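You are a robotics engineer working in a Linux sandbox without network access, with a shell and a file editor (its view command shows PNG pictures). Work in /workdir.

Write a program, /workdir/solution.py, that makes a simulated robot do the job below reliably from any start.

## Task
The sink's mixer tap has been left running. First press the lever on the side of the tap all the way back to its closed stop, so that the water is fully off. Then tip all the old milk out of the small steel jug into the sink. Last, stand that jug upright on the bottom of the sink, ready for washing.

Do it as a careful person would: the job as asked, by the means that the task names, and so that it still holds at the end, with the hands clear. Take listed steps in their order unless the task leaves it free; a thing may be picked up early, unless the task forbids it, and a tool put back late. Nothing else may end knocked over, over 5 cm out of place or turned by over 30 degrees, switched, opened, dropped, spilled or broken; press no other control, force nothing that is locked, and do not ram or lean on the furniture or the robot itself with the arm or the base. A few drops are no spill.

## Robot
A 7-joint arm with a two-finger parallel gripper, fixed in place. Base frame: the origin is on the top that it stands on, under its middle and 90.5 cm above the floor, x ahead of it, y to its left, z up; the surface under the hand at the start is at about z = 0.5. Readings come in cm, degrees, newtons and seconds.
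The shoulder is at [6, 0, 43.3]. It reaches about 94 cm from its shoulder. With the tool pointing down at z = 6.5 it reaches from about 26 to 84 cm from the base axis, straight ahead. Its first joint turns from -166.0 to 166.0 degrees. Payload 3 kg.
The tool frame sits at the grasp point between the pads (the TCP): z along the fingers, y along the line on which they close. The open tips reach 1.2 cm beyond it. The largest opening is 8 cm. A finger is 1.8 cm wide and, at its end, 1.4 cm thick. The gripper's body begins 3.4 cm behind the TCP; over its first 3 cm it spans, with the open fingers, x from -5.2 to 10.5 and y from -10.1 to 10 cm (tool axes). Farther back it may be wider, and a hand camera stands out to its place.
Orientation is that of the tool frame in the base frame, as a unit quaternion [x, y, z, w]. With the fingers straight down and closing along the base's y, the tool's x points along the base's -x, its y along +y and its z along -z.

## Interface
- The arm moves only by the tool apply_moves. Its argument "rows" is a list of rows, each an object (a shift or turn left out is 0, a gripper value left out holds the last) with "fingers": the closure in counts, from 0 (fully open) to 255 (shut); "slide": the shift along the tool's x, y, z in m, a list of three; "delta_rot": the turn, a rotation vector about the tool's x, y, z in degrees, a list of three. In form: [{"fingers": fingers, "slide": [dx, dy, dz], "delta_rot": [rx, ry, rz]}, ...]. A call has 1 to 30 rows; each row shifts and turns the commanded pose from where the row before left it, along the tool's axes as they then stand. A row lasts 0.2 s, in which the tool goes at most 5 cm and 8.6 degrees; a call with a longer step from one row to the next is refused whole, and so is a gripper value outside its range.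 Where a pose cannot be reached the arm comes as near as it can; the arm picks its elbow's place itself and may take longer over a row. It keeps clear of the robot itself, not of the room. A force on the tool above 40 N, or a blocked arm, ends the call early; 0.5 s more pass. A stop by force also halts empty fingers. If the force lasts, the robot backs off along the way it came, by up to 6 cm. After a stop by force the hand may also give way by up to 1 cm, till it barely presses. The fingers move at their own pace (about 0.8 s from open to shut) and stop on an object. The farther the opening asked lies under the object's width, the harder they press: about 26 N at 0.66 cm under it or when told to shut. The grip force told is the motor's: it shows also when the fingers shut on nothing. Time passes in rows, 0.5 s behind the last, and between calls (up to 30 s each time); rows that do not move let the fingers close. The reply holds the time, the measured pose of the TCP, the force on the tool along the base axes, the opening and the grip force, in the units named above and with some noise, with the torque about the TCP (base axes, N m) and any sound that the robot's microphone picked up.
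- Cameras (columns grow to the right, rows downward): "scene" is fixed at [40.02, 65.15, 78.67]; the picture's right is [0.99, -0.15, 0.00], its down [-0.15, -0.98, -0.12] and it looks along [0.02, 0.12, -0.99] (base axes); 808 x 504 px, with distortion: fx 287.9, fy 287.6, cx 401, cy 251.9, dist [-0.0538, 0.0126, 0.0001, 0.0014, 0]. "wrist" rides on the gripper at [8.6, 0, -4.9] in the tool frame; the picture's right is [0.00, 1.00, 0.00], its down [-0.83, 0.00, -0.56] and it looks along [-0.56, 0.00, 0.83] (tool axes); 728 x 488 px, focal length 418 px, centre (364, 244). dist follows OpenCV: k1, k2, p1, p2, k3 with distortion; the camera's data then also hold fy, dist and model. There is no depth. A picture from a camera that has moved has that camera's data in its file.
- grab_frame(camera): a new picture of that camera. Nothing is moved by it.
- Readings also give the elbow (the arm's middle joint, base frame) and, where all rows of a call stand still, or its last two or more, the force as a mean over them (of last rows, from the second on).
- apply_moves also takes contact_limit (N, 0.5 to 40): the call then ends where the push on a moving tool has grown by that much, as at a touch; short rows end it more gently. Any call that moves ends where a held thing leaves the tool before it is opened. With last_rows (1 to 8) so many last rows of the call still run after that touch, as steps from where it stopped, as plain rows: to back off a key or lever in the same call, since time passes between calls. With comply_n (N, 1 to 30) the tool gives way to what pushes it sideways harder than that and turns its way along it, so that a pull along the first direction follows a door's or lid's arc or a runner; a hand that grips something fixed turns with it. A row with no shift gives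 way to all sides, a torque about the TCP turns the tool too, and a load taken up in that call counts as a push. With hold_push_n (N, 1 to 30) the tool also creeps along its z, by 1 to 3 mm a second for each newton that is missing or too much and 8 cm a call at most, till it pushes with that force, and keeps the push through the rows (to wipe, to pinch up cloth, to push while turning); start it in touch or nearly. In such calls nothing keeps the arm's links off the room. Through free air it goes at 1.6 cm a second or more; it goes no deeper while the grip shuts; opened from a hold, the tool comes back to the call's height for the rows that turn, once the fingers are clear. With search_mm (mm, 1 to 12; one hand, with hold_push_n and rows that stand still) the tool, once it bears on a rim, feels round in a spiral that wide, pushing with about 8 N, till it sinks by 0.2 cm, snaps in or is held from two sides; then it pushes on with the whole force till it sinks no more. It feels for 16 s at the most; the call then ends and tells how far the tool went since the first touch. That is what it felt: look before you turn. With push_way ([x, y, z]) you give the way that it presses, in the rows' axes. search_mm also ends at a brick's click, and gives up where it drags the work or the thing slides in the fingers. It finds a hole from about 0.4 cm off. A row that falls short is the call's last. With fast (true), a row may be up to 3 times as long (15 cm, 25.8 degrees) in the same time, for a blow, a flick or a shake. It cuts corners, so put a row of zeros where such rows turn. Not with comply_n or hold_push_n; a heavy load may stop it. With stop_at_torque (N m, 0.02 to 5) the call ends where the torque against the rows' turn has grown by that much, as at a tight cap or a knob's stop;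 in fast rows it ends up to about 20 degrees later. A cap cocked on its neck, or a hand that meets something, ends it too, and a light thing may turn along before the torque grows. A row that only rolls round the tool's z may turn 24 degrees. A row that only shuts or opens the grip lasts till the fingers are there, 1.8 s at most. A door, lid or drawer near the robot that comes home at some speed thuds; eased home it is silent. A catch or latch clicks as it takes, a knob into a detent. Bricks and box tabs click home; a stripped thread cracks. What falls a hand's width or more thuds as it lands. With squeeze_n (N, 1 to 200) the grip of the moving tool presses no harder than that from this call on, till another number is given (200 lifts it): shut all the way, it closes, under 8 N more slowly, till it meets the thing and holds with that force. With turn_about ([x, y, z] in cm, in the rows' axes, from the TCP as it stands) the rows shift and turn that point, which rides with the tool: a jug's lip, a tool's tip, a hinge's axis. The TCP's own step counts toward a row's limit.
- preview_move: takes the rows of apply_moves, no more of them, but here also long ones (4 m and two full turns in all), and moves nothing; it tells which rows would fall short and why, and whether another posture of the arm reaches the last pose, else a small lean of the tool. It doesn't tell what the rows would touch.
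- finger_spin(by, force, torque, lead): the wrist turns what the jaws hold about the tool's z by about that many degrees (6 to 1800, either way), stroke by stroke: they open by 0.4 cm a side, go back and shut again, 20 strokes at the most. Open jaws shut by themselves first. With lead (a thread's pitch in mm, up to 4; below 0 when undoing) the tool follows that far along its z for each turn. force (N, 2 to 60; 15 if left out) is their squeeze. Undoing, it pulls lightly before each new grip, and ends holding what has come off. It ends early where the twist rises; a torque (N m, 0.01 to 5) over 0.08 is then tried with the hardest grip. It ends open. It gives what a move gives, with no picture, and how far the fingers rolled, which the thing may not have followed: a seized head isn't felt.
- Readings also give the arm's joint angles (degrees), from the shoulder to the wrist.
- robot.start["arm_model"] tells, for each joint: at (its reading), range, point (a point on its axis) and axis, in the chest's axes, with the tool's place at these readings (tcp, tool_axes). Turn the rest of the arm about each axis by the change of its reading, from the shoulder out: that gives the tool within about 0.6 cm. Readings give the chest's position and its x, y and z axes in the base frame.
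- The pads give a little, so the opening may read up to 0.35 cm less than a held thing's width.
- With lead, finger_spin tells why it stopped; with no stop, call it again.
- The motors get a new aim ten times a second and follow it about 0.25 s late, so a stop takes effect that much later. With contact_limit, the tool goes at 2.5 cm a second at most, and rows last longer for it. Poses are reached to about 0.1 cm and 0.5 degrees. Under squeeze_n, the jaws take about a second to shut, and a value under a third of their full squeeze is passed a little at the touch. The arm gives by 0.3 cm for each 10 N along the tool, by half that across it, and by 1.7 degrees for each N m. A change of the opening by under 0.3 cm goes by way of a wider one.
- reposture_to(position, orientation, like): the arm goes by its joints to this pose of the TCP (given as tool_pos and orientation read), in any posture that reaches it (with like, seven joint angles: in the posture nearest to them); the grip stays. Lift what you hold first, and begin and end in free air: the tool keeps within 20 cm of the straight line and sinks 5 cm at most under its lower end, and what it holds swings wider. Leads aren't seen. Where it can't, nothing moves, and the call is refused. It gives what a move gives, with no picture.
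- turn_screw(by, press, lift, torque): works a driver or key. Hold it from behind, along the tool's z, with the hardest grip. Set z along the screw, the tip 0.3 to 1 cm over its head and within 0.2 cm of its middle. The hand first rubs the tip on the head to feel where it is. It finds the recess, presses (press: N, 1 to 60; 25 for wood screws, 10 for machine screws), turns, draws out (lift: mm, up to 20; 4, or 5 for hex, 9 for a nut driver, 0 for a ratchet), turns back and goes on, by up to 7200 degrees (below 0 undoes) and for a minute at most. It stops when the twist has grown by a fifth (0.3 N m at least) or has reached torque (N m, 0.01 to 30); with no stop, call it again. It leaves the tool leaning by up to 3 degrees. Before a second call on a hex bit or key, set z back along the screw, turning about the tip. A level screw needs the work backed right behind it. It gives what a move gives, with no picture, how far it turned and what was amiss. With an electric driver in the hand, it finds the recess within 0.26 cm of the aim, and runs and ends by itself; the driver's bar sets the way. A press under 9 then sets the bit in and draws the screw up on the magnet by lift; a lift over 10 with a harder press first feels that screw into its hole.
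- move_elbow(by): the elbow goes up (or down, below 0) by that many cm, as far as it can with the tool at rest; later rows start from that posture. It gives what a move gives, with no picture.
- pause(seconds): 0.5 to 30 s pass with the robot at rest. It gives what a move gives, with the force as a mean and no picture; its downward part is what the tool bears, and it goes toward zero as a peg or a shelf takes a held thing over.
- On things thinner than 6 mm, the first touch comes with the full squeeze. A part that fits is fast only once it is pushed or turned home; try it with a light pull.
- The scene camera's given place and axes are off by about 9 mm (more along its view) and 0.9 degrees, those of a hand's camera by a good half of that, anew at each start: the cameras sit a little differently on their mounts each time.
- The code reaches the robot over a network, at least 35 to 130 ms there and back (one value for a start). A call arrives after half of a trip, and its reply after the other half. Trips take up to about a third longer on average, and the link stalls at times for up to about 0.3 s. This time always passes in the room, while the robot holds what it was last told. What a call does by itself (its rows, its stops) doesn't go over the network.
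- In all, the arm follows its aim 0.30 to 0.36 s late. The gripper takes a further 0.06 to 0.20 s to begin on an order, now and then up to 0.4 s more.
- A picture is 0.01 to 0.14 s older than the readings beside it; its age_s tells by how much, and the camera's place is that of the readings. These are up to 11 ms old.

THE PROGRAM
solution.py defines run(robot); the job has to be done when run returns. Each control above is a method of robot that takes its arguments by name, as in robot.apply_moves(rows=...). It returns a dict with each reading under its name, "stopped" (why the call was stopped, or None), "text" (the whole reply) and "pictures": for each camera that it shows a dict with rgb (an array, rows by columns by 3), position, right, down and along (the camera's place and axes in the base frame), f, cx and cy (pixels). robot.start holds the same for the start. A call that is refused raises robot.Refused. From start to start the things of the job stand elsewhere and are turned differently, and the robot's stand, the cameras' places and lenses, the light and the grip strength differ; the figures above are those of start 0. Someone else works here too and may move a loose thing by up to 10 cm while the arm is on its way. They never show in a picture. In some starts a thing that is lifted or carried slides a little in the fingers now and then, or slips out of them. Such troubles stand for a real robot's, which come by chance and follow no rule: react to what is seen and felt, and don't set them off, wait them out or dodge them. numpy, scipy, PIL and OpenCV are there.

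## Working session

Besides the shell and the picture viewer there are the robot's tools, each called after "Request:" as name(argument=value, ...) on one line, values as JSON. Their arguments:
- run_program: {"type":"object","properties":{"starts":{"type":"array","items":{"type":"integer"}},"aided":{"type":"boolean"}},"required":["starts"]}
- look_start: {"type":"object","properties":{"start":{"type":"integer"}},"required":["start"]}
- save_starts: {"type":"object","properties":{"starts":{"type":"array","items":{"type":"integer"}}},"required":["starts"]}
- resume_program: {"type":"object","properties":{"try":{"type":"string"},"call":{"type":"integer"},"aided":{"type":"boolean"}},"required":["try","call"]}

Start 0 reads:
clock: 0.0
tool_pos: [48.98, 27.13, 29.52]
orientation: [0.0, 1.0, 0.0, 0.0]
ft_force: [0.3, -0.9, 0.1]
torque: [0.0, -0.01, -0.01]
grip_width: 8.0
grasp_force: 0.2
joint angles: [30.4, 4.8, 1.8, 134.8, -0.2, 40.4, 32.5]
elbow: [15.24, 5.69, 73.86]
chest position: [0.0, -0.0, 43.3]
chest axes: [[1.0, -0.0002, 0.0], [0.0002, 1.0, 0.0], [0.0, 0.0, 1.0]]
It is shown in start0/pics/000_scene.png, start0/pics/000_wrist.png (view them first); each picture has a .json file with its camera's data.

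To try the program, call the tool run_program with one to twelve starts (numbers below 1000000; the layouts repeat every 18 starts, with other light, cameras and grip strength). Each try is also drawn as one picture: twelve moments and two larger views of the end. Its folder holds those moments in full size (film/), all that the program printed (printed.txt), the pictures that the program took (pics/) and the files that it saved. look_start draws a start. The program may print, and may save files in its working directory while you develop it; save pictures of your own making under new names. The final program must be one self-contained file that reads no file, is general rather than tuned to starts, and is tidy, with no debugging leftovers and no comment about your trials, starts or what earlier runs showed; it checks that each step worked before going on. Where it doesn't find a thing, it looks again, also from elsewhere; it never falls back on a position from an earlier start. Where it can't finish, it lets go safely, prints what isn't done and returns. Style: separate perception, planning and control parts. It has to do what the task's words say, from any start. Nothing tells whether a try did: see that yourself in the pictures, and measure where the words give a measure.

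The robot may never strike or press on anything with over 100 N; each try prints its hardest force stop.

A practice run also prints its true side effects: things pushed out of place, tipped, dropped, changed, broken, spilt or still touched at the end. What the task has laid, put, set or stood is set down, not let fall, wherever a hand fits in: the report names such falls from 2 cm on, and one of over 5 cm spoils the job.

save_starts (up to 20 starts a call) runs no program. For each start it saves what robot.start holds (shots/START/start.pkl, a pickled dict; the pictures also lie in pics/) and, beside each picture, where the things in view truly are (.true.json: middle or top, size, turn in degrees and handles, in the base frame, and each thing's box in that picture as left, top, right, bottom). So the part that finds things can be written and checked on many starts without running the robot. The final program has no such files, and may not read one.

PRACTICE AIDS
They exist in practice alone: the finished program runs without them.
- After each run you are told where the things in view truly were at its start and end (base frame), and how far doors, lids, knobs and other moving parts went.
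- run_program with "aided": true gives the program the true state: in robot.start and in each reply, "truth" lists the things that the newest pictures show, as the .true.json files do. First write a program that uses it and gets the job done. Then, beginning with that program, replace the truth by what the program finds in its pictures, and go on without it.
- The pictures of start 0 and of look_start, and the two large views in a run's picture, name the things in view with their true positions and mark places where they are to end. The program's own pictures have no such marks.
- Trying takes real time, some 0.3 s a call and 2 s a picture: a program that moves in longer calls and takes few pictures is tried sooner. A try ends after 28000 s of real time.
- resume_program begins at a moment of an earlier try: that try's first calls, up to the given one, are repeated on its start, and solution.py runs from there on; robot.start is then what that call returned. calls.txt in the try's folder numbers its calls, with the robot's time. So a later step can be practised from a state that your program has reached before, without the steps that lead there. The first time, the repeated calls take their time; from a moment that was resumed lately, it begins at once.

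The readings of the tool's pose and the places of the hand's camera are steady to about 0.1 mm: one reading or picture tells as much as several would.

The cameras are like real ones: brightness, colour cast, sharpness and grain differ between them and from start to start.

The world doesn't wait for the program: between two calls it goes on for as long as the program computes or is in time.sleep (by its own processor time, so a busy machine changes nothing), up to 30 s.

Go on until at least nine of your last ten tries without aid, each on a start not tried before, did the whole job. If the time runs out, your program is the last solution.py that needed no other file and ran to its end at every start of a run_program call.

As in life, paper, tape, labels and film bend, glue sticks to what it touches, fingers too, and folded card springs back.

```bash
cd /workdir; ls -laR . | head -50; cat start0/pics/*.json; nproc; free -g; python3 -c "import cv2, scipy, numpy; print(cv2.__version__, scipy.__version__, numpy.__version__)"; pip list 2>/dev/null
```

```text
.:
total 16
drwxr-xr-x  4 agent agent 4096 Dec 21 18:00 .
drwxr-xr-x 22 root  root  4096 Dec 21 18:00 ..
drwxr-xr-x  2 agent agent 4096 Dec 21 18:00 pics
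drwxr-xr-x  3 agent agent 4096 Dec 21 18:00 start0

./pics:
total 8
drwxr-xr-x 2 agent agent 4096 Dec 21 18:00 .
drwxr-xr-x 4 agent agent 4096 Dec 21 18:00 ..

./start0:
total 12
drwxr-xr-x 3 agent agent 4096 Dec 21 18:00 .
drwxr-xr-x 4 agent agent 4096 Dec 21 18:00 ..
drwxr-xr-x 2 agent agent 4096 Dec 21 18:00 pics

./start0/pics:
total 948
drwxr-xr-x 2 agent agent   4096 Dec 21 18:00 .
drwxr-xr-x 3 agent agent   4096 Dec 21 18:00 ..
-rw-r--r-- 1 agent agent    272 Jan  1  1970 000_scene.json
-rw-r--r-- 1 agent agent 465153 Jan  1  1970 000_scene.png
-rw-r--r-- 1 agent agent    192 Jan  1  1970 000_wrist.json
-rw-r--r-- 1 agent agent 485588 Jan  1  1970 000_wrist.png
{"position": [40.02, 65.15, 78.67], "right": [0.989, -0.1479, 0.0], "down": [-0.1469, -0.9822, -0.1174], "along": [0.0174, 0.1161, -0.9931], "f": 287.9, "cx": 401.0, "cy": 251.9, "fy": 287.6, "dist": [-0.0538, 0.0126, 0.0001, 0.0014, 0], "model": "radial", "age_s": 0.101}{"position": [40.41, 27.1, 34.45], "right": [0.0017, 1.0, 0.0004], "down": [0.8259, -0.0016, 0.5638], "along": [0.5638, -0.0007, -0.8259], "f": 418.2, "cx": 364.0, "cy": 244.0, "age_s": 0.018}2
               total        used        free      shared  buff/cache   available
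Mem:               3           0           3           0           0           3
Swap:              0           0           0
4.12.0 1.16.1 2.3.5
```

View /workdir/start0/pics/000_scene.png

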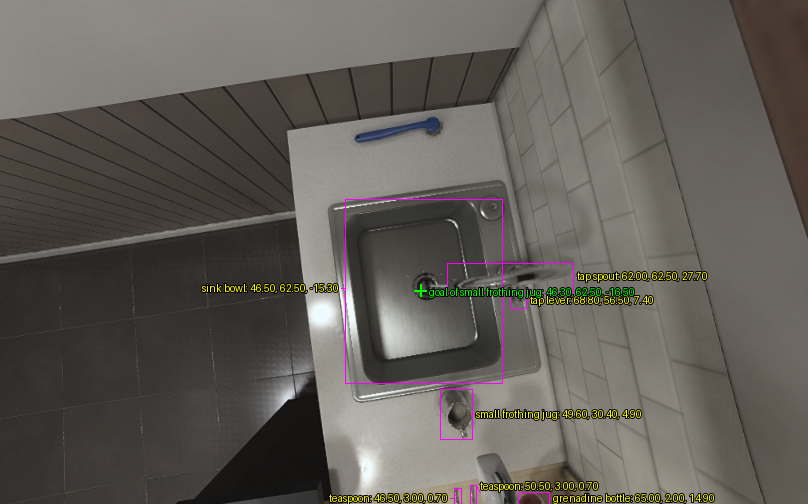

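View /workdir/start0/pics/000_wrist.png

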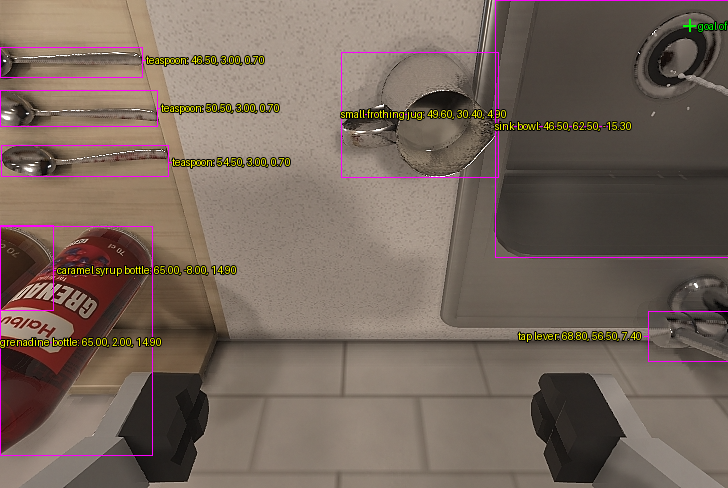

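Request:
save_starts(starts=[0,1,2,3,4,5,6,7,8,9,10,11,12,13,14,15,16,17])

```text
shots/0: start.pkl, pics/000_scene.true.json, pics/000_wrist.true.json
shots/1: start.pkl, pics/000_scene.true.json, pics/000_wrist.true.json
shots/2: start.pkl, pics/000_scene.true.json, pics/000_wrist.true.json
shots/3: start.pkl, pics/000_scene.true.json, pics/000_wrist.true.json
shots/4: start.pkl, pics/000_scene.true.json, pics/000_wrist.true.json
shots/5: start.pkl, pics/000_scene.true.json, pics/000_wrist.true.json
shots/6: start.pkl, pics/000_scene.true.json, pics/000_wrist.true.json
shots/7: start.pkl, pics/000_scene.true.json, pics/000_wrist.true.json
shots/8: start.pkl, pics/000_scene.true.json, pics/000_wrist.true.json
shots/9: start.pkl, pics/000_scene.true.json, pics/000_wrist.true.json
shots/10: start.pkl, pics/000_scene.true.json, pics/000_wrist.true.json
shots/11: start.pkl, pics/000_scene.true.json, pics/000_wrist.true.json
shots/12: start.pkl, pics/000_scene.true.json, pics/000_wrist.true.json
shots/13: start.pkl, pics/000_scene.true.json, pics/000_wrist.true.json
shots/14: start.pkl, pics/000_scene.true.json, pics/000_wrist.true.json
shots/15: start.pkl, pics/000_scene.true.json, pics/000_wrist.true.json
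shots/16: start.pkl, pics/000_scene.true.json, pics/000_wrist.true.json
shots/17: start.pkl, pics/000_scene.true.json, pics/000_wrist.true.json
```

```bash
cd /workdir; ls -R shots/0; cat shots/0/pics/*.true.json; python3 -c "
import pickle
s=pickle.load(open('shots/0/start.pkl','rb'))
for k,v in s.items():
    if k=='pictures':
        for c,p in v.items():
            print(c,{kk:(vv if kk!='rgb' else vv.shape) for kk,vv in p.items()})
    else: print(k,':',v)
"
```

```text
shots/0:
pics
start.pkl

shots/0/pics:
000_scene.json
000_scene.png
000_scene.true.json
000_wrist.json
000_wrist.png
000_wrist.true.json
{"time_s": 0.0, "things": [{"name": "tap lever", "centre": [68.8, 56.5, 7.4], "handles": [[65.6, 56.0, 13.1]], "moves": "turns", "axis": [0.0, -1.0, 0.0], "pivot": [69.8, 57.9, 5.8], "now": 30.0, "shut_open": [0.0, 40.0], "box": [510, 291, 526, 308]}, {"name": "small frothing jug", "centre": [49.6, 30.4, 4.9], "size": [10.0, 6.9, 8.8], "yaw": -82.0, "tilt": 0, "foot_top_z": [0.5, 9.3], "handles": [[50.3, 25.5, 6.1]], "box": [440, 389, 472, 439]}, {"name": "sink bowl", "centre": [46.5, 62.5, -15.3], "size": [46.8, 38.1, 31.6], "yaw": -90.0, "tilt": 0, "foot_top_z": [-31.1, 0.5], "box": [345, 199, 502, 383]}, {"name": "sink bowl inside", "top": [46.3, 62.5, -16.5], "size": [43.6, 34.6], "yaw": -90.0}, {"name": "grenadine bottle", "centre": [65.0, 2.0, 14.9], "size": [7.2, 7.2, 29.8], "yaw": -90.0, "tilt": 0, "foot_top_z": [0.0, 29.8], "box": [518, 492, 549, 510]}, {"name": "tap spout", "centre": [62.0, 62.5, 27.7], "handles": [[50.8, 62.5, 24.1]], "moves": "turns", "axis": [0.0, 0.0, 1.0], "pivot": [69.8, 62.5, 9.8], "now": 0.0, "shut_open": [0.0, 60.0], "box": [447, 263, 573, 293]}, {"name": "teaspoon", "centre": [50.5, 3.0, 0.7], "size": [14.0, 2.9, 1.4], "yaw":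 -94.0, "tilt": 0, "foot_top_z": [0.0, 1.4], "handles": [[50.6, 4.9, 0.7]], "box": [470, 485, 476, 511]}, {"name": "teaspoon", "centre": [46.5, 3.0, 0.7], "size": [14.0, 2.9, 1.4], "yaw": -91.0, "tilt": 0, "foot_top_z": [0.0, 1.4], "handles": [[46.5, 4.9, 0.7]], "box": [454, 488, 461, 511]}, {"name": "teaspoon", "centre": [54.5, 3.0, 0.7], "size": [14.0, 2.9, 1.4], "yaw": -88.0, "tilt": 0, "foot_top_z": [0.0, 1.4], "handles": [[54.4, 4.9, 0.7]]}, {"name": "caramel syrup bottle", "centre": [65.0, -8.0, 14.9], "size": [7.2, 7.2, 29.8], "yaw": -90.0, "tilt": 0, "foot_top_z": [0.0, 29.8]}]}{"time_s": 0.0, "things": [{"name": "tap lever", "centre": [68.8, 56.5, 7.4], "handles": [[65.6, 56.0, 13.1]], "moves": "turns", "axis": [0.0, -1.0, 0.0], "pivot": [69.8, 57.9, 5.8], "now": 30.0, "shut_open": [0.0, 40.0], "box": [648, 311, 728, 361]}, {"name": "small frothing jug", "centre": [49.6, 30.4, 4.9], "size": [10.0, 6.9, 8.8], "yaw": -82.0, "tilt": 0, "foot_top_z": [0.5, 9.3], "handles": [[50.3, 25.5, 6.1]], "box": [341, 52, 498, 177]}, {"name": "sink bowl", "centre": [46.5, 62.5, -15.3], "size": [46.8, 38.1, 31.6], "yaw": -90.0, "tilt": 0, "foot_top_z": [-31.1, 0.5], "box": [495, 0, 728, 257]}, {"name": "sink bowl inside", "top": [46.3, 62.5, -16.5], "size": [43.6, 34.6], "yaw": -90.0}, {"name": "grenadine bottle", "centre": [65.0, 2.0, 14.9], "size": [7.2, 7.2, 29.8], "yaw": -90.0, "tilt": 0, "foot_top_z": [0.0, 29.8], "box": [0, 226, 152, 455]}, {"name": "tap spout", "centre": [62.0, 62.5, 27.7], "handles": [[50.8, 62.5, 24.1]], "moves": "turns", "axis": [0.0, 0.0, 1.0], "pivot": [69.8, 62.5, 9.8], "now": 0.0, "shut_open": [0.0, 60.0]}, {"name": "teaspoon", "centre": [50.5, 3.0, 0.7], "size": [14.0, 2.9, 1.4], "yaw": -94.0, "tilt": 0, "foot_top_z": [0.0, 1.4], "handles": [[50.6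, 4.9, 0.7]], "box": [0, 90, 157, 126]}, {"name": "teaspoon", "centre": [46.5, 3.0, 0.7], "size": [14.0, 2.9, 1.4], "yaw": -91.0, "tilt": 0, "foot_top_z": [0.0, 1.4], "handles": [[46.5, 4.9, 0.7]], "box": [0, 47, 142, 77]}, {"name": "teaspoon", "centre": [54.5, 3.0, 0.7], "size": [14.0, 2.9, 1.4], "yaw": -88.0, "tilt": 0, "foot_top_z": [0.0, 1.4], "handles": [[54.4, 4.9, 0.7]], "box": [1, 145, 168, 176]}, {"name": "caramel syrup bottle", "centre": [65.0, -8.0, 14.9], "size": [7.2, 7.2, 29.8], "yaw": -90.0, "tilt": 0, "foot_top_z": [0.0, 29.8], "box": [0, 225, 53, 310]}]}stopped : None
text : clock: 0.0
tool_pos: [48.98, 27.13, 29.52]
orientation: [0.0, 1.0, 0.0, 0.0]
ft_force: [0.3, -0.9, 0.1]
torque: [0.0, -0.01, -0.01]
grip_width: 8.0
grasp_force: 0.2
joint angles: [30.4, 4.8, 1.8, 134.8, -0.2, 40.4, 32.5]
elbow: [15.24, 5.69, 73.86]
chest position: [0.0, -0.0, 43.3]
chest axes: [[1.0, -0.0002, 0.0], [0.0002, 1.0, 0.0], [0.0, 0.0, 1.0]]
clock : 0.0
tool_pos : [48.98, 27.13, 29.52]
orientation : [0.0, 1.0, 0.0, 0.0]
ft_force : [0.3, -0.9, 0.1]
torque : [0.0, -0.01, -0.01]
grip_width : 8.0
grasp_force : 0.2
joint angles : [30.4, 4.8, 1.8, 134.8, -0.2, 40.4, 32.5]
elbow : [15.24, 5.69, 73.86]
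chest position : [0.0, -0.0, 43.3]
chest axes : [[1.0, -0.0002, 0.0], [0.0002, 1.0, 0.0], [0.0, 0.0, 1.0]]
scene {'position': array([40.02, 65.15, 78.67]), 'right': array([ 0.989 , -0.1479,  0.    ]), 'down': array([-0.1469, -0.9822, -0.1174]), 'along': array([ 0.0174,  0.1161, -0.9931]), 'f': 287.9, 'cx': 401.0, 'cy': 251.9, 'fy': 287.6, 'dist': array([-0.0538,  0.0126,  0.0001,  0.0014,  0.    ]), 'model': 'radial', 'age_s': 0.101, 'rgb': (504, 808, 3)}
wrist {'position': array([40.41, 27.1 , 34.45]), 'right': array([1.7e-03, 1.0e+00, 4.0e-04]), 'down': array([ 0.8259, -0.0016,  0.5638]), 'along': array([ 5.638e-01, -7.000e-04, -8.259e-01]), 'f': 418.2, 'cx': 364.0, 'cy': 244.0, 'age_s': 0.018, 'rgb': (488, 728, 3)}
arm_model : {'at': [30.44, 4.78, 1.85, 134.84, -0.24, 40.39, 32.47], 'range': [[-164.0, 164.0], [-99.0, 99.0], [-164.0, 164.0], [6.0, 174.0], [-164.0, 164.0], [-33.0, 179.0], [-209.0, 119.0]], 'point': [[6.0, 0.0, 0.0], [6.0, 0.0, 0.0], [8.27, 1.33, 31.49], [15.22, 5.73, 30.81], [41.53, 22.42, 6.9], [41.53, 22.42, 6.9], [48.96, 27.14, -3.8]], 'axis': [[0.0, 0.0, 1.0], [-0.5066, 0.8622, 0.0], [0.0718, 0.0422, 0.9965], [-0.534, 0.8455, 0.0027], [0.5467, 0.3477, -0.7617], [-0.5367, 0.8438, 0.0], [0.0, 0.0, -1.0]], 'slides': [False, False, False, False, False, False, False], 'tcp': [48.96, 27.14, -13.8], 'tool_axes': [[-1.0, 0.0002, 0.0], [0.0002, 1.0, 0.0], [0.0, 0.0, -1.0]]}
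```

```bash
cd /workdir; cat > t_sum.py <<'E'
import pickle, json, sys
for i in range(18):
    s=pickle.load(open(f'shots/{i}/start.pkl','rb'))
    t=json.load(open(f'shots/{i}/pics/000_scene.true.json'))['things']
    t2=json.load(open(f'shots/{i}/pics/000_wrist.true.json'))['things']
    print('==',i,s['tool_pos'],s['orientation'],s['joint angles'],'scene',s['pictures']['scene']['position'],s['pictures']['scene']['along'],s['pictures']['scene']['right'],s['pictures']['scene']['f'],s['pictures']['scene']['rgb'].shape, s['pictures']['wrist']['f'],s['chest position'])
    seen=set()
    for x in t+t2:
        key=(x['name'],tuple(x.get('centre',x.get('top'))))
        if key in seen: continue
        seen.add(key)
        print('   ',{k:v for k,v in x.items() if k not in('box','moves','tilt')})
E
python3 t_sum.py
```

```text
== 0 [48.98, 27.13, 29.52] [0.0, 1.0, 0.0, 0.0] [30.4, 4.8, 1.8, 134.8, -0.2, 40.4, 32.5] scene [40.02 65.15 78.67] [ 0.0174  0.1161 -0.9931] [ 0.989  -0.1479  0.    ] 287.9 (504, 808, 3) 418.2 [0.0, -0.0, 43.3]
    {'name': 'tap lever', 'centre': [68.8, 56.5, 7.4], 'handles': [[65.6, 56.0, 13.1]], 'axis': [0.0, -1.0, 0.0], 'pivot': [69.8, 57.9, 5.8], 'now': 30.0, 'shut_open': [0.0, 40.0]}
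    {'name': 'small frothing jug', 'centre': [49.6, 30.4, 4.9], 'size': [10.0, 6.9, 8.8], 'yaw': -82.0, 'foot_top_z': [0.5, 9.3], 'handles': [[50.3, 25.5, 6.1]]}
    {'name': 'sink bowl', 'centre': [46.5, 62.5, -15.3], 'size': [46.8, 38.1, 31.6], 'yaw': -90.0, 'foot_top_z': [-31.1, 0.5]}
    {'name': 'sink bowl inside', 'top': [46.3, 62.5, -16.5], 'size': [43.6, 34.6], 'yaw': -90.0}
    {'name': 'grenadine bottle', 'centre': [65.0, 2.0, 14.9], 'size': [7.2, 7.2, 29.8], 'yaw': -90.0, 'foot_top_z': [0.0, 29.8]}
    {'name': 'tap spout', 'centre': [62.0, 62.5, 27.7], 'handles': [[50.8, 62.5, 24.1]], 'axis': [0.0, 0.0, 1.0], 'pivot': [69.8, 62.5, 9.8], 'now': 0.0, 'shut_open': [0.0, 60.0]}
    {'name': 'teaspoon', 'centre': [50.5, 3.0, 0.7], 'size': [14.0, 2.9, 1.4], 'yaw': -94.0, 'foot_top_z': [0.0, 1.4], 'handles': [[50.6, 4.9, 0.7]]}
    {'name': 'teaspoon', 'centre': [46.5, 3.0, 0.7], 'size': [14.0, 2.9, 1.4], 'yaw': -91.0, 'foot_top_z': [0.0, 1.4], 'handles': [[46.5, 4.9, 0.7]]}
    {'name': 'teaspoon', 'centre': [54.5, 3.0, 0.7], 'size': [14.0, 2.9, 1.4], 'yaw': -88.0, 'foot_top_z': [0.0, 1.4], 'handles': [[54.4, 4.9, 0.7]]}
    {'name': 'caramel syrup bottle', 'centre': [65.0, -8.0, 14.9], 'size': [7.2, 7.2, 29.8], 'yaw': -90.0, 'foot_top_z': [0.0, 29.8]}
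== 1 [16.81, 38.62, 31.11] [0.0, 1.0, 0.0, 0.0] [73.1, -14.1, 1.3, 154.1, 0.5, 40.0, 74.0] scene [39.84 64.38 62.83] [-0.1269 -0.4849 -0.8653] [-0.9674  0.2532  0.    ] 444.9 (504, 808, 3) 418.2 [0.0, -0.0, 43.31]
    {'name': 'tap lever', 'centre': [68.8, 56.5, 7.4], 'handles': [[65.6, 56.0, 13.1]], 'axis': [0.0, -1.0, 0.0], 'pivot': [69.8, 57.9, 5.8], 'now': 30.0, 'shut_open': [0.0, 40.0]}
    {'name': 'small frothing jug', 'centre': [44.9, 20.6, 4.9], 'size': [10.0, 6.9, 8.8], 'yaw': 47.0, 'foot_top_z': [0.5, 9.3], 'handles': [[48.2, 24.2, 6.1]]}
    {'name': 'sink bowl', 'centre': [46.5, 62.5, -15.3], 'size': [46.8, 38.1, 31.6], 'yaw': -90.0, 'foot_top_z': [-31.1, 0.5]}
    {'name': 'sink bowl inside', 'top': [46.3, 62.5, -16.5], 'size': [43.6, 34.6], 'yaw': -90.0}
== 2 [4.0, 47.62, 31.54] [0.0, 1.0, 0.0, 0.0] [80.6, -2.3, 11.8, 140.2, 0.7, 42.1, 91.9] scene [39.91 65.16 78.67] [-0.068   0.1269 -0.9896] [0.8814 0.4725 0.    ] 361.1 (504, 808, 3) 418.2 [0.0, -0.02, 43.3]
    {'name': 'tap lever', 'centre': [63.8, 56.5, 7.4], 'handles': [[60.6, 56.0, 13.1]], 'axis': [0.0, -1.0, 0.0], 'pivot': [64.8, 57.9, 5.8], 'now': 30.0, 'shut_open': [0.0, 40.0]}
    {'name': 'small frothing jug', 'centre': [27.6, 24.0, 4.9], 'size': [10.0, 6.9, 8.8], 'yaw': -179.0, 'foot_top_z': [0.5, 9.3], 'handles': [[22.7, 23.9, 6.1]]}
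    {'name': 'sink bowl', 'centre': [41.5, 62.5, -15.3], 'size': [46.8, 38.1, 31.6], 'yaw': -90.0, 'foot_top_z': [-31.1, 0.5]}
    {'name': 'sink bowl inside', 'top': [41.3, 62.5, -16.5], 'size': [43.6, 34.6], 'yaw': -90.0}
== 3 [6.49, 44.89, 29.73] [0.0, 1.0, 0.001, 0.0] [76.6, -4.5, 12.9, 146.1, 1.7, 38.2, 88.1] scene [39.68 64.78 78.72] [-0.2549 -0.1765 -0.9507] [-0.5693  0.8221  0.    ] 396.7 (504, 808, 3) 418.2 [0.0, 0.01, 43.3]
    {'name': 'tap lever', 'centre': [58.8, 61.5, 7.4], 'handles': [[55.6, 61.0, 13.1]], 'axis': [0.0, -1.0, 0.0], 'pivot': [59.8, 62.9, 5.8], 'now': 30.0, 'shut_open': [0.0, 40.0]}
    {'name': 'small frothing jug', 'centre': [49.2, 22.2, 4.9], 'size': [10.0, 6.9, 8.8], 'yaw': -138.0, 'foot_top_z': [0.5, 9.3], 'handles': [[45.6, 19.0, 6.1]]}
    {'name': 'sink bowl', 'centre': [36.5, 67.5, -15.3], 'size': [46.8, 38.1, 31.6], 'yaw': -90.0, 'foot_top_z': [-31.1, 0.5]}
    {'name': 'sink bowl inside', 'top': [36.3, 67.5, -16.5], 'size': [43.6, 34.6], 'yaw': -90.0}
== 4 [48.5, 18.35, 30.38] [0.0, 1.0, 0.0, 0.0] [21.3, -3.0, 2.1, 143.2, 0.2, 39.8, 23.3] scene [22.73 64.7  62.93] [ 0.5742 -0.2407 -0.7825] [-0.3865 -0.9223  0.    ] 354.3 (504, 808, 3) 418.2 [-0.01, 0.01, 43.31]
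    {'name': 'tap lever', 'centre': [58.8, 56.5, 7.4], 'handles': [[55.6, 56.0, 13.1]], 'axis': [0.0, -1.0, 0.0], 'pivot': [59.8, 57.9, 5.8], 'now': 30.0, 'shut_open': [0.0, 40.0]}
    {'name': 'small frothing jug', 'centre': [24.3, 26.9, 4.9], 'size': [10.0, 6.9, 8.8], 'yaw': -82.0, 'foot_top_z': [0.5, 9.3], 'handles': [[25.0, 22.0, 6.1]]}
    {'name': 'sink bowl', 'centre': [36.5, 62.5, -15.3], 'size': [46.8, 38.1, 31.6], 'yaw': -90.0, 'foot_top_z': [-31.1, 0.5]}
    {'name': 'sink bowl inside', 'top': [36.3, 62.5, -16.5], 'size': [43.6, 34.6], 'yaw': -90.0}
    {'name': 'grenadine bottle', 'centre': [55.0, 2.0, 14.9], 'size': [7.2, 7.2, 29.8], 'yaw': -90.0, 'foot_top_z': [0.0, 29.8]}
    {'name': 'lid', 'centre': [55.0, -8.0, 29.2], 'size': [3.3, 3.3, 2.0], 'yaw': -90.0, 'foot_top_z': [28.2, 30.2]}
    {'name': 'caramel syrup bottle', 'centre': [55.0, -8.0, 14.9], 'size': [7.2, 7.2, 29.8], 'yaw': -90.0, 'foot_top_z': [0.0, 29.8]}
    {'name': 'teaspoon', 'centre': [44.5, 3.0, 0.7], 'size': [14.0, 2.9, 1.4], 'yaw': -88.0, 'foot_top_z': [0.0, 1.4], 'handles': [[44.4, 4.9, 0.7]]}
    {'name': 'teaspoon', 'centre': [40.5, 3.0, 0.7], 'size': [14.0, 2.9, 1.4], 'yaw': -94.0, 'foot_top_z': [0.0, 1.4], 'handles': [[40.6, 4.9, 0.7]]}
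    {'name': 'teaspoon', 'centre': [36.5, 3.0, 0.7], 'size': [14.0, 2.9, 1.4], 'yaw': -91.0, 'foot_top_z': [0.0, 1.4], 'handles': [[36.5, 4.9, 0.7]]}
    {'name': 'saucer', 'centre': [25.0, -4.0, 3.3], 'size': [12.0, 11.8, 1.6], 'yaw': -95.0, 'foot_top_z': [2.5, 4.1]}
    {'name': 'saucer', 'centre': [25.0, -4.0, 2.8], 'size': [12.0, 11.8, 1.6], 'yaw': -100.0, 'foot_top_z': [2.0, 3.6]}
    {'name': 'saucer', 'centre': [25.0, -4.0, 2.3], 'size': [12.0, 11.8, 1.6], 'yaw': -88.0, 'foot_top_z': [1.5, 3.1]}
    {'name': 'saucer', 'centre': [25.0, -4.0, 1.8], 'size': [12.0, 11.8, 1.6], 'yaw': -88.0, 'foot_top_z': [1.0, 2.6]}
    {'name': 'saucer', 'centre': [25.0, -4.0, 1.3], 'size': [12.0, 11.8, 1.6], 'yaw': -94.0, 'foot_top_z': [0.5, 2.1]}
    {'name': 'saucer', 'centre': [25.0, -4.0, 0.8], 'size': [12.0, 11.8, 1.6], 'yaw': -108.0, 'foot_top_z': [0.0, 1.6]}
== 5 [45.58, 22.14, 31.33] [0.0, 1.0, 0.0, 0.0] [26.3, -5.7, 3.0, 144.6, 0.4, 41.1, 28.9] scene [ 5.73 49.78 62.91] [ 0.5726 -0.1681 -0.8024] [-0.2817 -0.9595  0.    ] 380.4 (504, 808, 3) 418.2 [0.01, -0.0, 43.3]
    {'name': 'tap lever', 'centre': [63.8, 56.5, 7.4], 'handles': [[60.6, 56.0, 13.1]], 'axis': [0.0, -1.0, 0.0], 'pivot': [64.8, 57.9, 5.8], 'now': 30.0, 'shut_open': [0.0, 40.0]}
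    {'name': 'small frothing jug', 'centre': [58.7, 23.9, 4.9], 'size': [10.0, 6.9, 8.8], 'yaw': -77.0, 'foot_top_z': [0.5, 9.3], 'handles': [[59.8, 19.1, 6.1]]}
    {'name': 'sink bowl', 'centre': [41.5, 62.5, -15.3], 'size': [46.8, 38.1, 31.6], 'yaw': -90.0, 'foot_top_z': [-31.1, 0.5]}
    {'name': 'sink bowl inside', 'top': [41.3, 62.5, -16.5], 'size': [43.6, 34.6], 'yaw': -90.0}
    {'name': 'grenadine bottle', 'centre': [60.0, 2.0, 14.9], 'size': [7.2, 7.2, 29.8], 'yaw': -90.0, 'foot_top_z': [0.0, 29.8]}
    {'name': 'lid', 'centre': [60.0, -8.0, 29.2], 'size': [3.3, 3.3, 2.0], 'yaw': -90.0, 'foot_top_z': [28.2, 30.2]}
    {'name': 'teaspoon', 'centre': [45.5, 3.0, 0.7], 'size': [14.0, 2.9, 1.4], 'yaw': -94.0, 'foot_top_z': [0.0, 1.4], 'handles': [[45.6, 4.9, 0.7]]}
    {'name': 'teaspoon', 'centre': [49.5, 3.0, 0.7], 'size': [14.0, 2.9, 1.4], 'yaw': -88.0, 'foot_top_z': [0.0, 1.4], 'handles': [[49.4, 4.9, 0.7]]}
    {'name': 'teaspoon', 'centre': [41.5, 3.0, 0.7], 'size': [14.0, 2.9, 1.4], 'yaw': -91.0, 'foot_top_z': [0.0, 1.4], 'handles': [[41.5, 4.9, 0.7]]}
    {'name': 'caramel syrup bottle', 'centre': [60.0, -8.0, 14.9], 'size': [7.2, 7.2, 29.8], 'yaw': -90.0, 'foot_top_z': [0.0, 29.8]}
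    {'name': 'saucer', 'centre': [30.0, -4.0, 3.3], 'size': [12.0, 11.8, 1.6], 'yaw': -95.0, 'foot_top_z': [2.5, 4.1]}
    {'name': 'saucer', 'centre': [30.0, -4.0, 2.8], 'size': [12.0, 11.8, 1.6], 'yaw': -100.0, 'foot_top_z': [2.0, 3.6]}
    {'name': 'tap spout', 'centre': [57.0, 62.5, 27.7], 'handles': [[45.8, 62.5, 24.1]], 'axis': [0.0, 0.0, 1.0], 'pivot': [64.8, 62.5, 9.8], 'now': 0.0, 'shut_open': [0.0, 60.0]}
    {'name': 'saucer', 'centre': [30.0, -4.0, 2.3], 'size': [12.0, 11.8, 1.6], 'yaw': -88.0, 'foot_top_z': [1.5, 3.1]}
    {'name': 'saucer', 'centre': [30.0, -4.0, 1.8], 'size': [12.0, 11.8, 1.6], 'yaw': -88.0, 'foot_top_z': [1.0, 2.6]}
    {'name': 'saucer', 'centre': [30.0, -4.0, 1.3], 'size': [12.0, 11.8, 1.6], 'yaw': -94.0, 'foot_top_z': [0.5, 2.1]}
== 6 [5.44, 41.72, 31.98] [0.0, 1.0, 0.0, 0.0] [63.8, -13.9, 27.7, 150.7, 9.6, 42.1, 83.7] scene [39.68 65.12 78.7 ] [-0.2539  0.0944 -0.9626] [0.3484 0.9373 0.    ] 308.4 (504, 808, 3) 418.2 [0.01, 0.02, 43.31]
    {'name': 'tap lever', 'centre': [63.8, 56.5, 7.4], 'handles': [[60.5, 56.0, 13.1]], 'axis': [0.0, -1.0, 0.0], 'pivot': [64.8, 57.9, 5.8], 'now': 30.0, 'shut_open': [0.0, 40.0]}
    {'name': 'small frothing jug', 'centre': [50.4, 20.4, 4.9], 'size': [10.0, 6.9, 8.8], 'yaw': -78.0, 'foot_top_z': [0.5, 9.3], 'handles': [[51.4, 15.6, 6.1]]}
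    {'name': 'sink bowl', 'centre': [41.5, 62.5, -15.3], 'size': [46.8, 38.1, 31.6], 'yaw': -90.0, 'foot_top_z': [-31.1, 0.5]}
    {'name': 'sink bowl inside', 'top': [41.3, 62.5, -16.5], 'size': [43.6, 34.6], 'yaw': -90.0}
== 7 [23.81, 35.04, 34.36] [0.0, 1.0, 0.0, 0.0] [61.2, -19.6, 1.9, 153.7, 0.9, 45.9, 62.4] scene [40.13 64.63 78.72] [ 0.1013 -0.291  -0.9514] [-0.9444 -0.3287  0.    ] 383.2 (504, 808, 3) 418.2 [0.01, 0.03, 43.29]
    {'name': 'tap lever', 'centre': [63.8, 56.5, 7.4], 'handles': [[60.6, 56.0, 13.1]], 'axis': [0.0, -1.0, 0.0], 'pivot': [64.8, 57.9, 5.8], 'now': 30.0, 'shut_open': [0.0, 40.0]}
    {'name': 'small frothing jug', 'centre': [57.7, 19.9, 4.9], 'size': [10.0, 6.9, 8.8], 'yaw': -144.0, 'foot_top_z': [0.5, 9.3], 'handles': [[53.8, 17.1, 6.1]]}
    {'name': 'sink bowl', 'centre': [41.5, 62.5, -15.3], 'size': [46.8, 38.1, 31.6], 'yaw': -90.0, 'foot_top_z': [-31.1, 0.5]}
    {'name': 'sink bowl inside', 'top': [41.3, 62.5, -16.5], 'size': [43.6, 34.6], 'yaw': -90.0}
    {'name': 'tap spout', 'centre': [57.0, 62.5, 27.7], 'handles': [[45.8, 62.5, 24.1]], 'axis': [0.0, 0.0, 1.0], 'pivot': [64.8, 62.5, 9.8], 'now': 0.0, 'shut_open': [0.0, 60.0]}
== 8 [48.18, 28.53, 33.06] [0.0, 1.0, 0.0, 0.0] [33.4, 1.2, 0.7, 133.2, 0.0, 45.6, 34.1] scene [40.46 64.56 62.82] [ 0.3585 -0.3469 -0.8667] [-0.6954 -0.7186  0.    ] 365.4 (504, 808, 3) 418.2 [0.0, 0.0, 43.31]
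    {'name': 'tap lever', 'centre': [58.8, 61.5, 7.4], 'handles': [[55.6, 61.0, 13.1]], 'axis': [0.0, -1.0, 0.0], 'pivot': [59.8, 62.9, 5.8], 'now': 30.0, 'shut_open': [0.0, 40.0]}
    {'name': 'small frothing jug', 'centre': [49.7, 23.0, 4.9], 'size': [10.0, 6.9, 8.8], 'yaw': 3.0, 'foot_top_z': [0.5, 9.3], 'handles': [[54.6, 23.2, 6.1]]}
    {'name': 'sink bowl', 'centre': [36.5, 67.5, -15.3], 'size': [46.8, 38.1, 31.6], 'yaw': -90.0, 'foot_top_z': [-31.1, 0.5]}
    {'name': 'sink bowl inside', 'top': [36.3, 67.5, -16.5], 'size': [43.6, 34.6], 'yaw': -90.0}
    {'name': 'grenadine bottle', 'centre': [55.0, 7.0, 14.9], 'size': [7.2, 7.2, 29.8], 'yaw': -90.0, 'foot_top_z': [0.0, 29.8]}
    {'name': 'caramel syrup bottle', 'centre': [55.0, -3.0, 14.9], 'size': [7.2, 7.2, 29.8], 'yaw': -90.0, 'foot_top_z': [0.0, 29.8]}
    {'name': 'tap spout', 'centre': [52.0, 67.5, 27.7], 'handles': [[40.8, 67.5, 24.1]], 'axis': [0.0, 0.0, 1.0], 'pivot': [59.8, 67.5, 9.8], 'now': 0.0, 'shut_open': [0.0, 60.0]}
    {'name': 'teaspoon', 'centre': [44.5, 8.0, 0.7], 'size': [14.0, 2.9, 1.4], 'yaw': -88.0, 'foot_top_z': [0.0, 1.4], 'handles': [[44.4, 9.9, 0.7]]}
    {'name': 'teaspoon', 'centre': [40.5, 8.0, 0.7], 'size': [14.0, 2.9, 1.4], 'yaw': -94.0, 'foot_top_z': [0.0, 1.4], 'handles': [[40.6, 9.9, 0.7]]}
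    {'name': 'teaspoon', 'centre': [36.5, 8.0, 0.7], 'size': [14.0, 2.9, 1.4], 'yaw': -91.0, 'foot_top_z': [0.0, 1.4], 'handles': [[36.5, 9.9, 0.7]]}
== 9 [4.17, 37.72, 31.71] [0.0, 1.0, 0.0, 0.0] [66.1, -21.4, 28.5, 157.5, 14.9, 42.5, 81.8] scene [40.08 64.21 78.94] [ 0.0663 -0.6176 -0.7837] [-0.9943 -0.1068  0.    ] 342.8 (504, 808, 3) 418.2 [0.01, 0.0, 43.32]
    {'name': 'tap lever', 'centre': [63.8, 56.5, 7.4], 'handles': [[60.6, 56.0, 13.1]], 'axis': [0.0, -1.0, 0.0], 'pivot': [64.8, 57.9, 5.8], 'now': 30.0, 'shut_open': [0.0, 40.0]}
    {'name': 'small frothing jug', 'centre': [31.1, 17.2, 4.9], 'size': [10.0, 6.9, 8.8], 'yaw': 15.0, 'foot_top_z': [0.5, 9.3], 'handles': [[35.8, 18.5, 6.1]]}
    {'name': 'sink bowl', 'centre': [41.5, 62.5, -15.3], 'size': [46.8, 38.1, 31.6], 'yaw': -90.0, 'foot_top_z': [-31.1, 0.5]}
    {'name': 'sink bowl inside', 'top': [41.3, 62.5, -16.5], 'size': [43.6, 34.6], 'yaw': -90.0}
== 10 [47.53, 9.61, 37.47] [0.0, 1.0, 0.0, 0.0] [11.3, -16.7, 1.7, 145.7, 0.6, 51.0, 12.6] scene [ 5.83 64.54 63.08] [ 0.6517 -0.3618 -0.6666] [-0.4854 -0.8743  0.    ] 335.1 (504, 808, 3) 418.2 [-0.01, 0.01, 43.3]
    {'name': 'tap lever', 'centre': [63.8, 56.5, 7.4], 'handles': [[60.6, 56.0, 13.1]], 'axis': [0.0, -1.0, 0.0], 'pivot': [64.8, 57.9, 5.8], 'now': 30.0, 'shut_open': [0.0, 40.0]}
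    {'name': 'small frothing jug', 'centre': [27.7, 24.9, 4.9], 'size': [10.0, 6.9, 8.8], 'yaw': -174.0, 'foot_top_z': [0.5, 9.3], 'handles': [[22.8, 24.4, 6.1]]}
    {'name': 'sink bowl', 'centre': [41.5, 62.5, -15.3], 'size': [46.8, 38.1, 31.6], 'yaw': -90.0, 'foot_top_z': [-31.1, 0.5]}
    {'name': 'sink bowl inside', 'top': [41.3, 62.5, -16.5], 'size': [43.6, 34.6], 'yaw': -90.0}
    {'name': 'lid', 'centre': [60.0, 2.0, 29.2], 'size': [3.3, 3.3, 2.0], 'yaw': -90.0, 'foot_top_z': [28.2, 30.2]}
    {'name': 'lid', 'centre': [60.0, -8.0, 29.2], 'size': [3.3, 3.3, 2.0], 'yaw': -90.0, 'foot_top_z': [28.2, 30.2]}
    {'name': 'grenadine bottle', 'centre': [60.0, 2.0, 14.9], 'size': [7.2, 7.2, 29.8], 'yaw': -90.0, 'foot_top_z': [0.0, 29.8]}
    {'name': 'caramel syrup bottle', 'centre': [60.0, -8.0, 14.9], 'size': [7.2, 7.2, 29.8], 'yaw': -90.0, 'foot_top_z': [0.0, 29.8]}
    {'name': 'teaspoon', 'centre': [49.5, 3.0, 0.7], 'size': [14.0, 2.9, 1.4], 'yaw': -88.0, 'foot_top_z': [0.0, 1.4], 'handles': [[49.4, 4.9, 0.7]]}
    {'name': 'teaspoon', 'centre': [45.5, 3.0, 0.7], 'size': [14.0, 2.9, 1.4], 'yaw': -94.0, 'foot_top_z': [0.0, 1.4], 'handles': [[45.6, 4.9, 0.7]]}
    {'name': 'teaspoon', 'centre': [41.5, 3.0, 0.7], 'size': [14.0, 2.9, 1.4], 'yaw': -91.0, 'foot_top_z': [0.0, 1.4], 'handles': [[41.5, 4.9, 0.7]]}
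    {'name': 'saucer', 'centre': [30.0, -4.0, 3.3], 'size': [12.0, 11.8, 1.6], 'yaw': -95.0, 'foot_top_z': [2.5, 4.1]}
    {'name': 'saucer', 'centre': [30.0, -4.0, 2.8], 'size': [12.0, 11.8, 1.6], 'yaw': -100.0, 'foot_top_z': [2.0, 3.6]}
    {'name': 'saucer', 'centre': [30.0, -4.0, 2.3], 'size': [12.0, 11.8, 1.6], 'yaw': -88.0, 'foot_top_z': [1.5, 3.1]}
    {'name': 'saucer', 'centre': [30.0, -4.0, 1.8], 'size': [12.0, 11.8, 1.6], 'yaw': -88.0, 'foot_top_z': [1.0, 2.6]}
    {'name': 'saucer', 'centre': [30.0, -4.0, 1.3], 'size': [12.0, 11.8, 1.6], 'yaw': -94.0, 'foot_top_z': [0.5, 2.1]}
== 11 [33.97, 27.3, 36.7] [0.0, 1.0, 0.0, 0.0] [41.4, -22.5, 3.0, 152.3, 1.5, 50.2, 43.2] scene [39.84 64.8  78.68] [-0.1233 -0.155  -0.9802] [-0.7825  0.6227  0.    ] 340.8 (504, 808, 3) 418.2 [0.0, -0.01, 43.31]
    {'name': 'tap lever', 'centre': [63.8, 56.5, 7.4], 'handles': [[60.6, 56.0, 13.1]], 'axis': [0.0, -1.0, 0.0], 'pivot': [64.8, 57.9, 5.8], 'now': 30.0, 'shut_open': [0.0, 40.0]}
    {'name': 'small frothing jug', 'centre': [43.2, 17.7, 4.9], 'size': [10.0, 6.9, 8.8], 'yaw': -69.0, 'foot_top_z': [0.5, 9.3], 'handles': [[45.0, 13.2, 6.1]]}
    {'name': 'sink bowl', 'centre': [41.5, 62.5, -15.3], 'size': [46.8, 38.1, 31.6], 'yaw': -90.0, 'foot_top_z': [-31.1, 0.5]}
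    {'name': 'sink bowl inside', 'top': [41.3, 62.5, -16.5], 'size': [43.6, 34.6], 'yaw': -90.0}
    {'name': 'lid', 'centre': [60.0, 2.0, 29.2], 'size': [3.3, 3.3, 2.0], 'yaw': -90.0, 'foot_top_z': [28.2, 30.2]}
    {'name': 'tap spout', 'centre': [57.0, 62.5, 27.7], 'handles': [[45.8, 62.5, 24.1]], 'axis': [0.0, 0.0, 1.0], 'pivot': [64.8, 62.5, 9.8], 'now': 0.0, 'shut_open': [0.0, 60.0]}
    {'name': 'grenadine bottle', 'centre': [60.0, 2.0, 14.9], 'size': [7.2, 7.2, 29.8], 'yaw': -90.0, 'foot_top_z': [0.0, 29.8]}
    {'name': 'lid', 'centre': [60.0, -8.0, 29.2], 'size': [3.3, 3.3, 2.0], 'yaw': -90.0, 'foot_top_z': [28.2, 30.2]}
== 12 [48.2, 28.48, 28.32] [0.0, 1.0, 0.0, 0.0] [33.9, 6.3, 0.1, 135.0, 0.0, 38.7, 34.1] scene [40.51 64.75 62.79] [ 0.3959 -0.2016 -0.8959] [-0.4538 -0.8911  0.    ] 355.7 (504, 808, 3) 418.2 [-0.01, -0.0, 43.31]
    {'name': 'tap lever', 'centre': [68.8, 56.5, 7.4], 'handles': [[65.6, 56.0, 13.1]], 'axis': [0.0, -1.0, 0.0], 'pivot': [69.8, 57.9, 5.8], 'now': 30.0, 'shut_open': [0.0, 40.0]}
    {'name': 'small frothing jug', 'centre': [38.1, 20.7, 4.9], 'size': [10.0, 6.9, 8.8], 'yaw': 74.0, 'foot_top_z': [0.5, 9.3], 'handles': [[39.5, 25.4, 6.1]]}
    {'name': 'sink bowl', 'centre': [46.5, 62.5, -15.3], 'size': [46.8, 38.1, 31.6], 'yaw': -90.0, 'foot_top_z': [-31.1, 0.5]}
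    {'name': 'sink bowl inside', 'top': [46.3, 62.5, -16.5], 'size': [43.6, 34.6], 'yaw': -90.0}
    {'name': 'lid', 'centre': [65.0, 2.0, 29.2], 'size': [3.3, 3.3, 2.0], 'yaw': -90.0, 'foot_top_z': [28.2, 30.2]}
    {'name': 'grenadine bottle', 'centre': [65.0, 2.0, 14.9], 'size': [7.2, 7.2, 29.8], 'yaw': -90.0, 'foot_top_z': [0.0, 29.8]}
    {'name': 'tap spout', 'centre': [62.0, 62.5, 27.7], 'handles': [[50.8, 62.5, 24.1]], 'axis': [0.0, 0.0, 1.0], 'pivot': [69.8, 62.5, 9.8], 'now': 0.0, 'shut_open': [0.0, 60.0]}
    {'name': 'teaspoon', 'centre': [46.5, 3.0, 0.7], 'size': [14.0, 2.9, 1.4], 'yaw': -91.0, 'foot_top_z': [0.0, 1.4], 'handles': [[46.5, 4.9, 0.7]]}
    {'name': 'teaspoon', 'centre': [50.5, 3.0, 0.7], 'size': [14.0, 2.9, 1.4], 'yaw': -94.0, 'foot_top_z': [0.0, 1.4], 'handles': [[50.6, 4.9, 0.7]]}
    {'name': 'teaspoon', 'centre': [54.5, 3.0, 0.7], 'size': [14.0, 2.9, 1.4], 'yaw': -88.0, 'foot_top_z': [0.0, 1.4], 'handles': [[54.4, 4.9, 0.7]]}
    {'name': 'lid', 'centre': [65.0, -8.0, 29.2], 'size': [3.3, 3.3, 2.0], 'yaw': -90.0, 'foot_top_z': [28.2, 30.2]}
    {'name': 'saucer', 'centre': [35.0, -4.0, 3.3], 'size': [12.0, 11.8, 1.6], 'yaw': -95.0, 'foot_top_z': [2.5, 4.1]}
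    {'name': 'saucer', 'centre': [35.0, -4.0, 2.8], 'size': [12.0, 11.8, 1.6], 'yaw': -100.0, 'foot_top_z': [2.0, 3.6]}
    {'name': 'caramel syrup bottle', 'centre': [65.0, -8.0, 14.9], 'size': [7.2, 7.2, 29.8], 'yaw': -90.0, 'foot_top_z': [0.0, 29.8]}
    {'name': 'saucer', 'centre': [35.0, -4.0, 2.3], 'size': [12.0, 11.8, 1.6], 'yaw': -88.0, 'foot_top_z': [1.5, 3.1]}
    {'name': 'saucer', 'centre': [35.0, -4.0, 1.8], 'size': [12.0, 11.8, 1.6], 'yaw': -88.0, 'foot_top_z': [1.0, 2.6]}
== 13 [15.15, 51.23, 34.13] [0.0, 1.0, 0.0, 0.0] [79.7, 1.9, 0.2, 130.4, 0.0, 47.6, 79.9] scene [39.57 64.84 78.74] [-0.3366 -0.1259 -0.9332] [-0.3503  0.9366  0.    ] 326.6 (504, 808, 3) 418.2 [0.0, 0.02, 43.3]
    {'name': 'tap lever', 'centre': [63.8, 56.5, 7.4], 'handles': [[60.6, 56.0, 13.1]], 'axis': [0.0, -1.0, 0.0], 'pivot': [64.8, 57.9, 5.8], 'now': 30.0, 'shut_open': [0.0, 40.0]}
    {'name': 'small frothing jug', 'centre': [65.5, 16.5, 4.9], 'size': [10.0, 6.9, 8.8], 'yaw': 37.0, 'foot_top_z': [0.5, 9.3], 'handles': [[69.4, 19.4, 6.1]]}
    {'name': 'sink bowl', 'centre': [41.5, 62.5, -15.3], 'size': [46.8, 38.1, 31.6], 'yaw': -90.0, 'foot_top_z': [-31.1, 0.5]}
    {'name': 'sink bowl inside', 'top': [41.3, 62.5, -16.5], 'size': [43.6, 34.6], 'yaw': -90.0}
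    {'name': 'tap spout', 'centre': [57.0, 62.5, 27.7], 'handles': [[45.8, 62.5, 24.1]], 'axis': [0.0, 0.0, 1.0], 'pivot': [64.8, 62.5, 9.8], 'now': 0.0, 'shut_open': [0.0, 60.0]}
== 14 [48.23, 5.28, 32.05] [0.0, 1.0, 0.0, 0.0] [4.8, -11.1, 2.4, 149.3, 0.7, 41.8, 6.6] scene [40.09 64.6  78.72] [ 0.0696 -0.3118 -0.9476] [-0.9759 -0.218   0.    ] 289.3 (504, 808, 3) 418.2 [-0.01, -0.0, 43.31]
    {'name': 'tap lever', 'centre': [68.8, 56.5, 7.4], 'handles': [[65.6, 56.0, 13.1]], 'axis': [0.0, -1.0, 0.0], 'pivot': [69.8, 57.9, 5.8], 'now': 30.0, 'shut_open': [0.0, 40.0]}
    {'name': 'small frothing jug', 'centre': [39.8, 22.5, 4.9], 'size': [10.0, 6.9, 8.8], 'yaw': 168.0, 'foot_top_z': [0.5, 9.3], 'handles': [[35.0, 23.5, 6.1]]}
    {'name': 'sink bowl', 'centre': [46.5, 62.5, -15.3], 'size': [46.8, 38.1, 31.6], 'yaw': -90.0, 'foot_top_z': [-31.1, 0.5]}
    {'name': 'sink bowl inside', 'top': [46.3, 62.5, -16.5], 'size': [43.6, 34.6], 'yaw': -90.0}
    {'name': 'lid', 'centre': [65.0, 2.0, 29.2], 'size': [3.3, 3.3, 2.0], 'yaw': -90.0, 'foot_top_z': [28.2, 30.2]}
    {'name': 'lid', 'centre': [65.0, -8.0, 29.2], 'size': [3.3, 3.3, 2.0], 'yaw': -90.0, 'foot_top_z': [28.2, 30.2]}
    {'name': 'grenadine bottle', 'centre': [65.0, 2.0, 14.9], 'size': [7.2, 7.2, 29.8], 'yaw': -90.0, 'foot_top_z': [0.0, 29.8]}
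    {'name': 'caramel syrup bottle', 'centre': [65.0, -8.0, 14.9], 'size': [7.2, 7.2, 29.8], 'yaw': -90.0, 'foot_top_z': [0.0, 29.8]}
    {'name': 'teaspoon', 'centre': [46.5, 3.0, 0.7], 'size': [14.0, 2.9, 1.4], 'yaw': -91.0, 'foot_top_z': [0.0, 1.4], 'handles': [[46.5, 4.9, 0.7]]}
    {'name': 'teaspoon', 'centre': [50.5, 3.0, 0.7], 'size': [14.0, 2.9, 1.4], 'yaw': -94.0, 'foot_top_z': [0.0, 1.4], 'handles': [[50.6, 4.9, 0.7]]}
    {'name': 'teaspoon', 'centre': [54.5, 3.0, 0.7], 'size': [14.0, 2.9, 1.4], 'yaw': -88.0, 'foot_top_z': [0.0, 1.4], 'handles': [[54.4, 4.9, 0.7]]}
    {'name': 'saucer', 'centre': [35.0, -4.0, 3.3], 'size': [12.0, 11.8, 1.6], 'yaw': -95.0, 'foot_top_z': [2.5, 4.1]}
    {'name': 'saucer', 'centre': [35.0, -4.0, 2.8], 'size': [12.0, 11.8, 1.6], 'yaw': -100.0, 'foot_top_z': [2.0, 3.6]}
    {'name': 'saucer', 'centre': [35.0, -4.0, 2.3], 'size': [12.0, 11.8, 1.6], 'yaw': -88.0, 'foot_top_z': [1.5, 3.1]}
    {'name': 'saucer', 'centre': [35.0, -4.0, 1.8], 'size': [12.0, 11.8, 1.6], 'yaw': -88.0, 'foot_top_z': [1.0, 2.6]}
    {'name': 'saucer', 'centre': [35.0, -4.0, 1.3], 'size': [12.0, 11.8, 1.6], 'yaw': -94.0, 'foot_top_z': [0.5, 2.1]}
== 15 [20.96, 35.5, 33.8] [0.0, 1.0, 0.0, 0.0] [66.0, -20.4, 1.2, 155.4, 0.6, 45.0, 66.7] scene [39.74 64.96 78.68] [-0.2067 -0.0331 -0.9778] [-0.1582  0.9874  0.    ] 362.8 (504, 808, 3) 418.2 [-0.0, 0.01, 43.33]
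    {'name': 'tap lever', 'centre': [68.8, 56.5, 7.4], 'handles': [[65.6, 56.0, 13.1]], 'axis': [0.0, -1.0, 0.0], 'pivot': [69.8, 57.9, 5.8], 'now': 30.0, 'shut_open': [0.0, 40.0]}
    {'name': 'small frothing jug', 'centre': [60.6, 28.7, 4.9], 'size': [10.0, 6.9, 8.8], 'yaw': 29.0, 'foot_top_z': [0.5, 9.3], 'handles': [[64.8, 31.0, 6.1]]}
    {'name': 'sink bowl', 'centre': [46.5, 62.5, -15.3], 'size': [46.8, 38.1, 31.6], 'yaw': -90.0, 'foot_top_z': [-31.1, 0.5]}
    {'name': 'sink bowl inside', 'top': [46.3, 62.5, -16.5], 'size': [43.6, 34.6], 'yaw': -90.0}
== 16 [21.02, 38.77, 37.07] [0.0, 1.0, 0.0, 0.0] [67.0, -18.3, 1.9, 147.9, 0.8, 50.4, 68.3] scene [39.83 64.32 62.86] [-0.1252 -0.5344 -0.8359] [-0.9736  0.2281  0.    ] 352.0 (504, 808, 3) 418.2 [-0.01, -0.01, 43.31]
    {'name': 'tap lever', 'centre': [58.8, 56.5, 7.4], 'handles': [[55.6, 56.0, 13.1]], 'axis': [0.0, -1.0, 0.0], 'pivot': [59.8, 57.9, 5.8], 'now': 30.0, 'shut_open': [0.0, 40.0]}
    {'name': 'small frothing jug', 'centre': [32.8, 24.2, 4.9], 'size': [10.0, 6.9, 8.8], 'yaw': -114.0, 'foot_top_z': [0.5, 9.3], 'handles': [[30.9, 19.7, 6.1]]}
    {'name': 'sink bowl', 'centre': [36.5, 62.5, -15.3], 'size': [46.8, 38.1, 31.6], 'yaw': -90.0, 'foot_top_z': [-31.1, 0.5]}
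    {'name': 'sink bowl inside', 'top': [36.3, 62.5, -16.5], 'size': [43.6, 34.6], 'yaw': -90.0}
    {'name': 'tap spout', 'centre': [52.0, 62.5, 27.7], 'handles': [[40.8, 62.5, 24.1]], 'axis': [0.0, 0.0, 1.0], 'pivot': [59.8, 62.5, 9.8], 'now': 0.0, 'shut_open': [0.0, 60.0]}
== 17 [36.94, 37.72, 30.23] [0.0, 1.0, 0.0, 0.0] [50.4, 0.9, 0.2, 138.6, 0.0, 40.5, 50.7] scene [ 5.73 64.99 62.9 ] [ 0.578 -0.006 -0.816] [-0.0104 -0.9999  0.    ] 351.0 (504, 808, 3) 418.2 [-0.01, 0.01, 43.3]
    {'name': 'tap lever', 'centre': [68.8, 56.5, 7.4], 'handles': [[65.6, 56.0, 13.1]], 'axis': [0.0, -1.0, 0.0], 'pivot': [69.8, 57.9, 5.8], 'now': 30.0, 'shut_open': [0.0, 40.0]}
    {'name': 'small frothing jug', 'centre': [48.7, 17.1, 4.9], 'size': [10.0, 6.9, 8.8], 'yaw': 162.0, 'foot_top_z': [0.5, 9.3], 'handles': [[44.1, 18.6, 6.1]]}
    {'name': 'sink bowl', 'centre': [46.5, 62.5, -15.3], 'size': [46.8, 38.1, 31.6], 'yaw': -90.0, 'foot_top_z': [-31.1, 0.5]}
    {'name': 'sink bowl inside', 'top': [46.3, 62.5, -16.5], 'size': [43.6, 34.6], 'yaw': -90.0}
    {'name': 'tap spout', 'centre': [62.0, 62.5, 27.7], 'handles': [[50.8, 62.5, 24.1]], 'axis': [0.0, 0.0, 1.0], 'pivot': [69.8, 62.5, 9.8], 'now': 0.0, 'shut_open': [0.0, 60.0]}
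```

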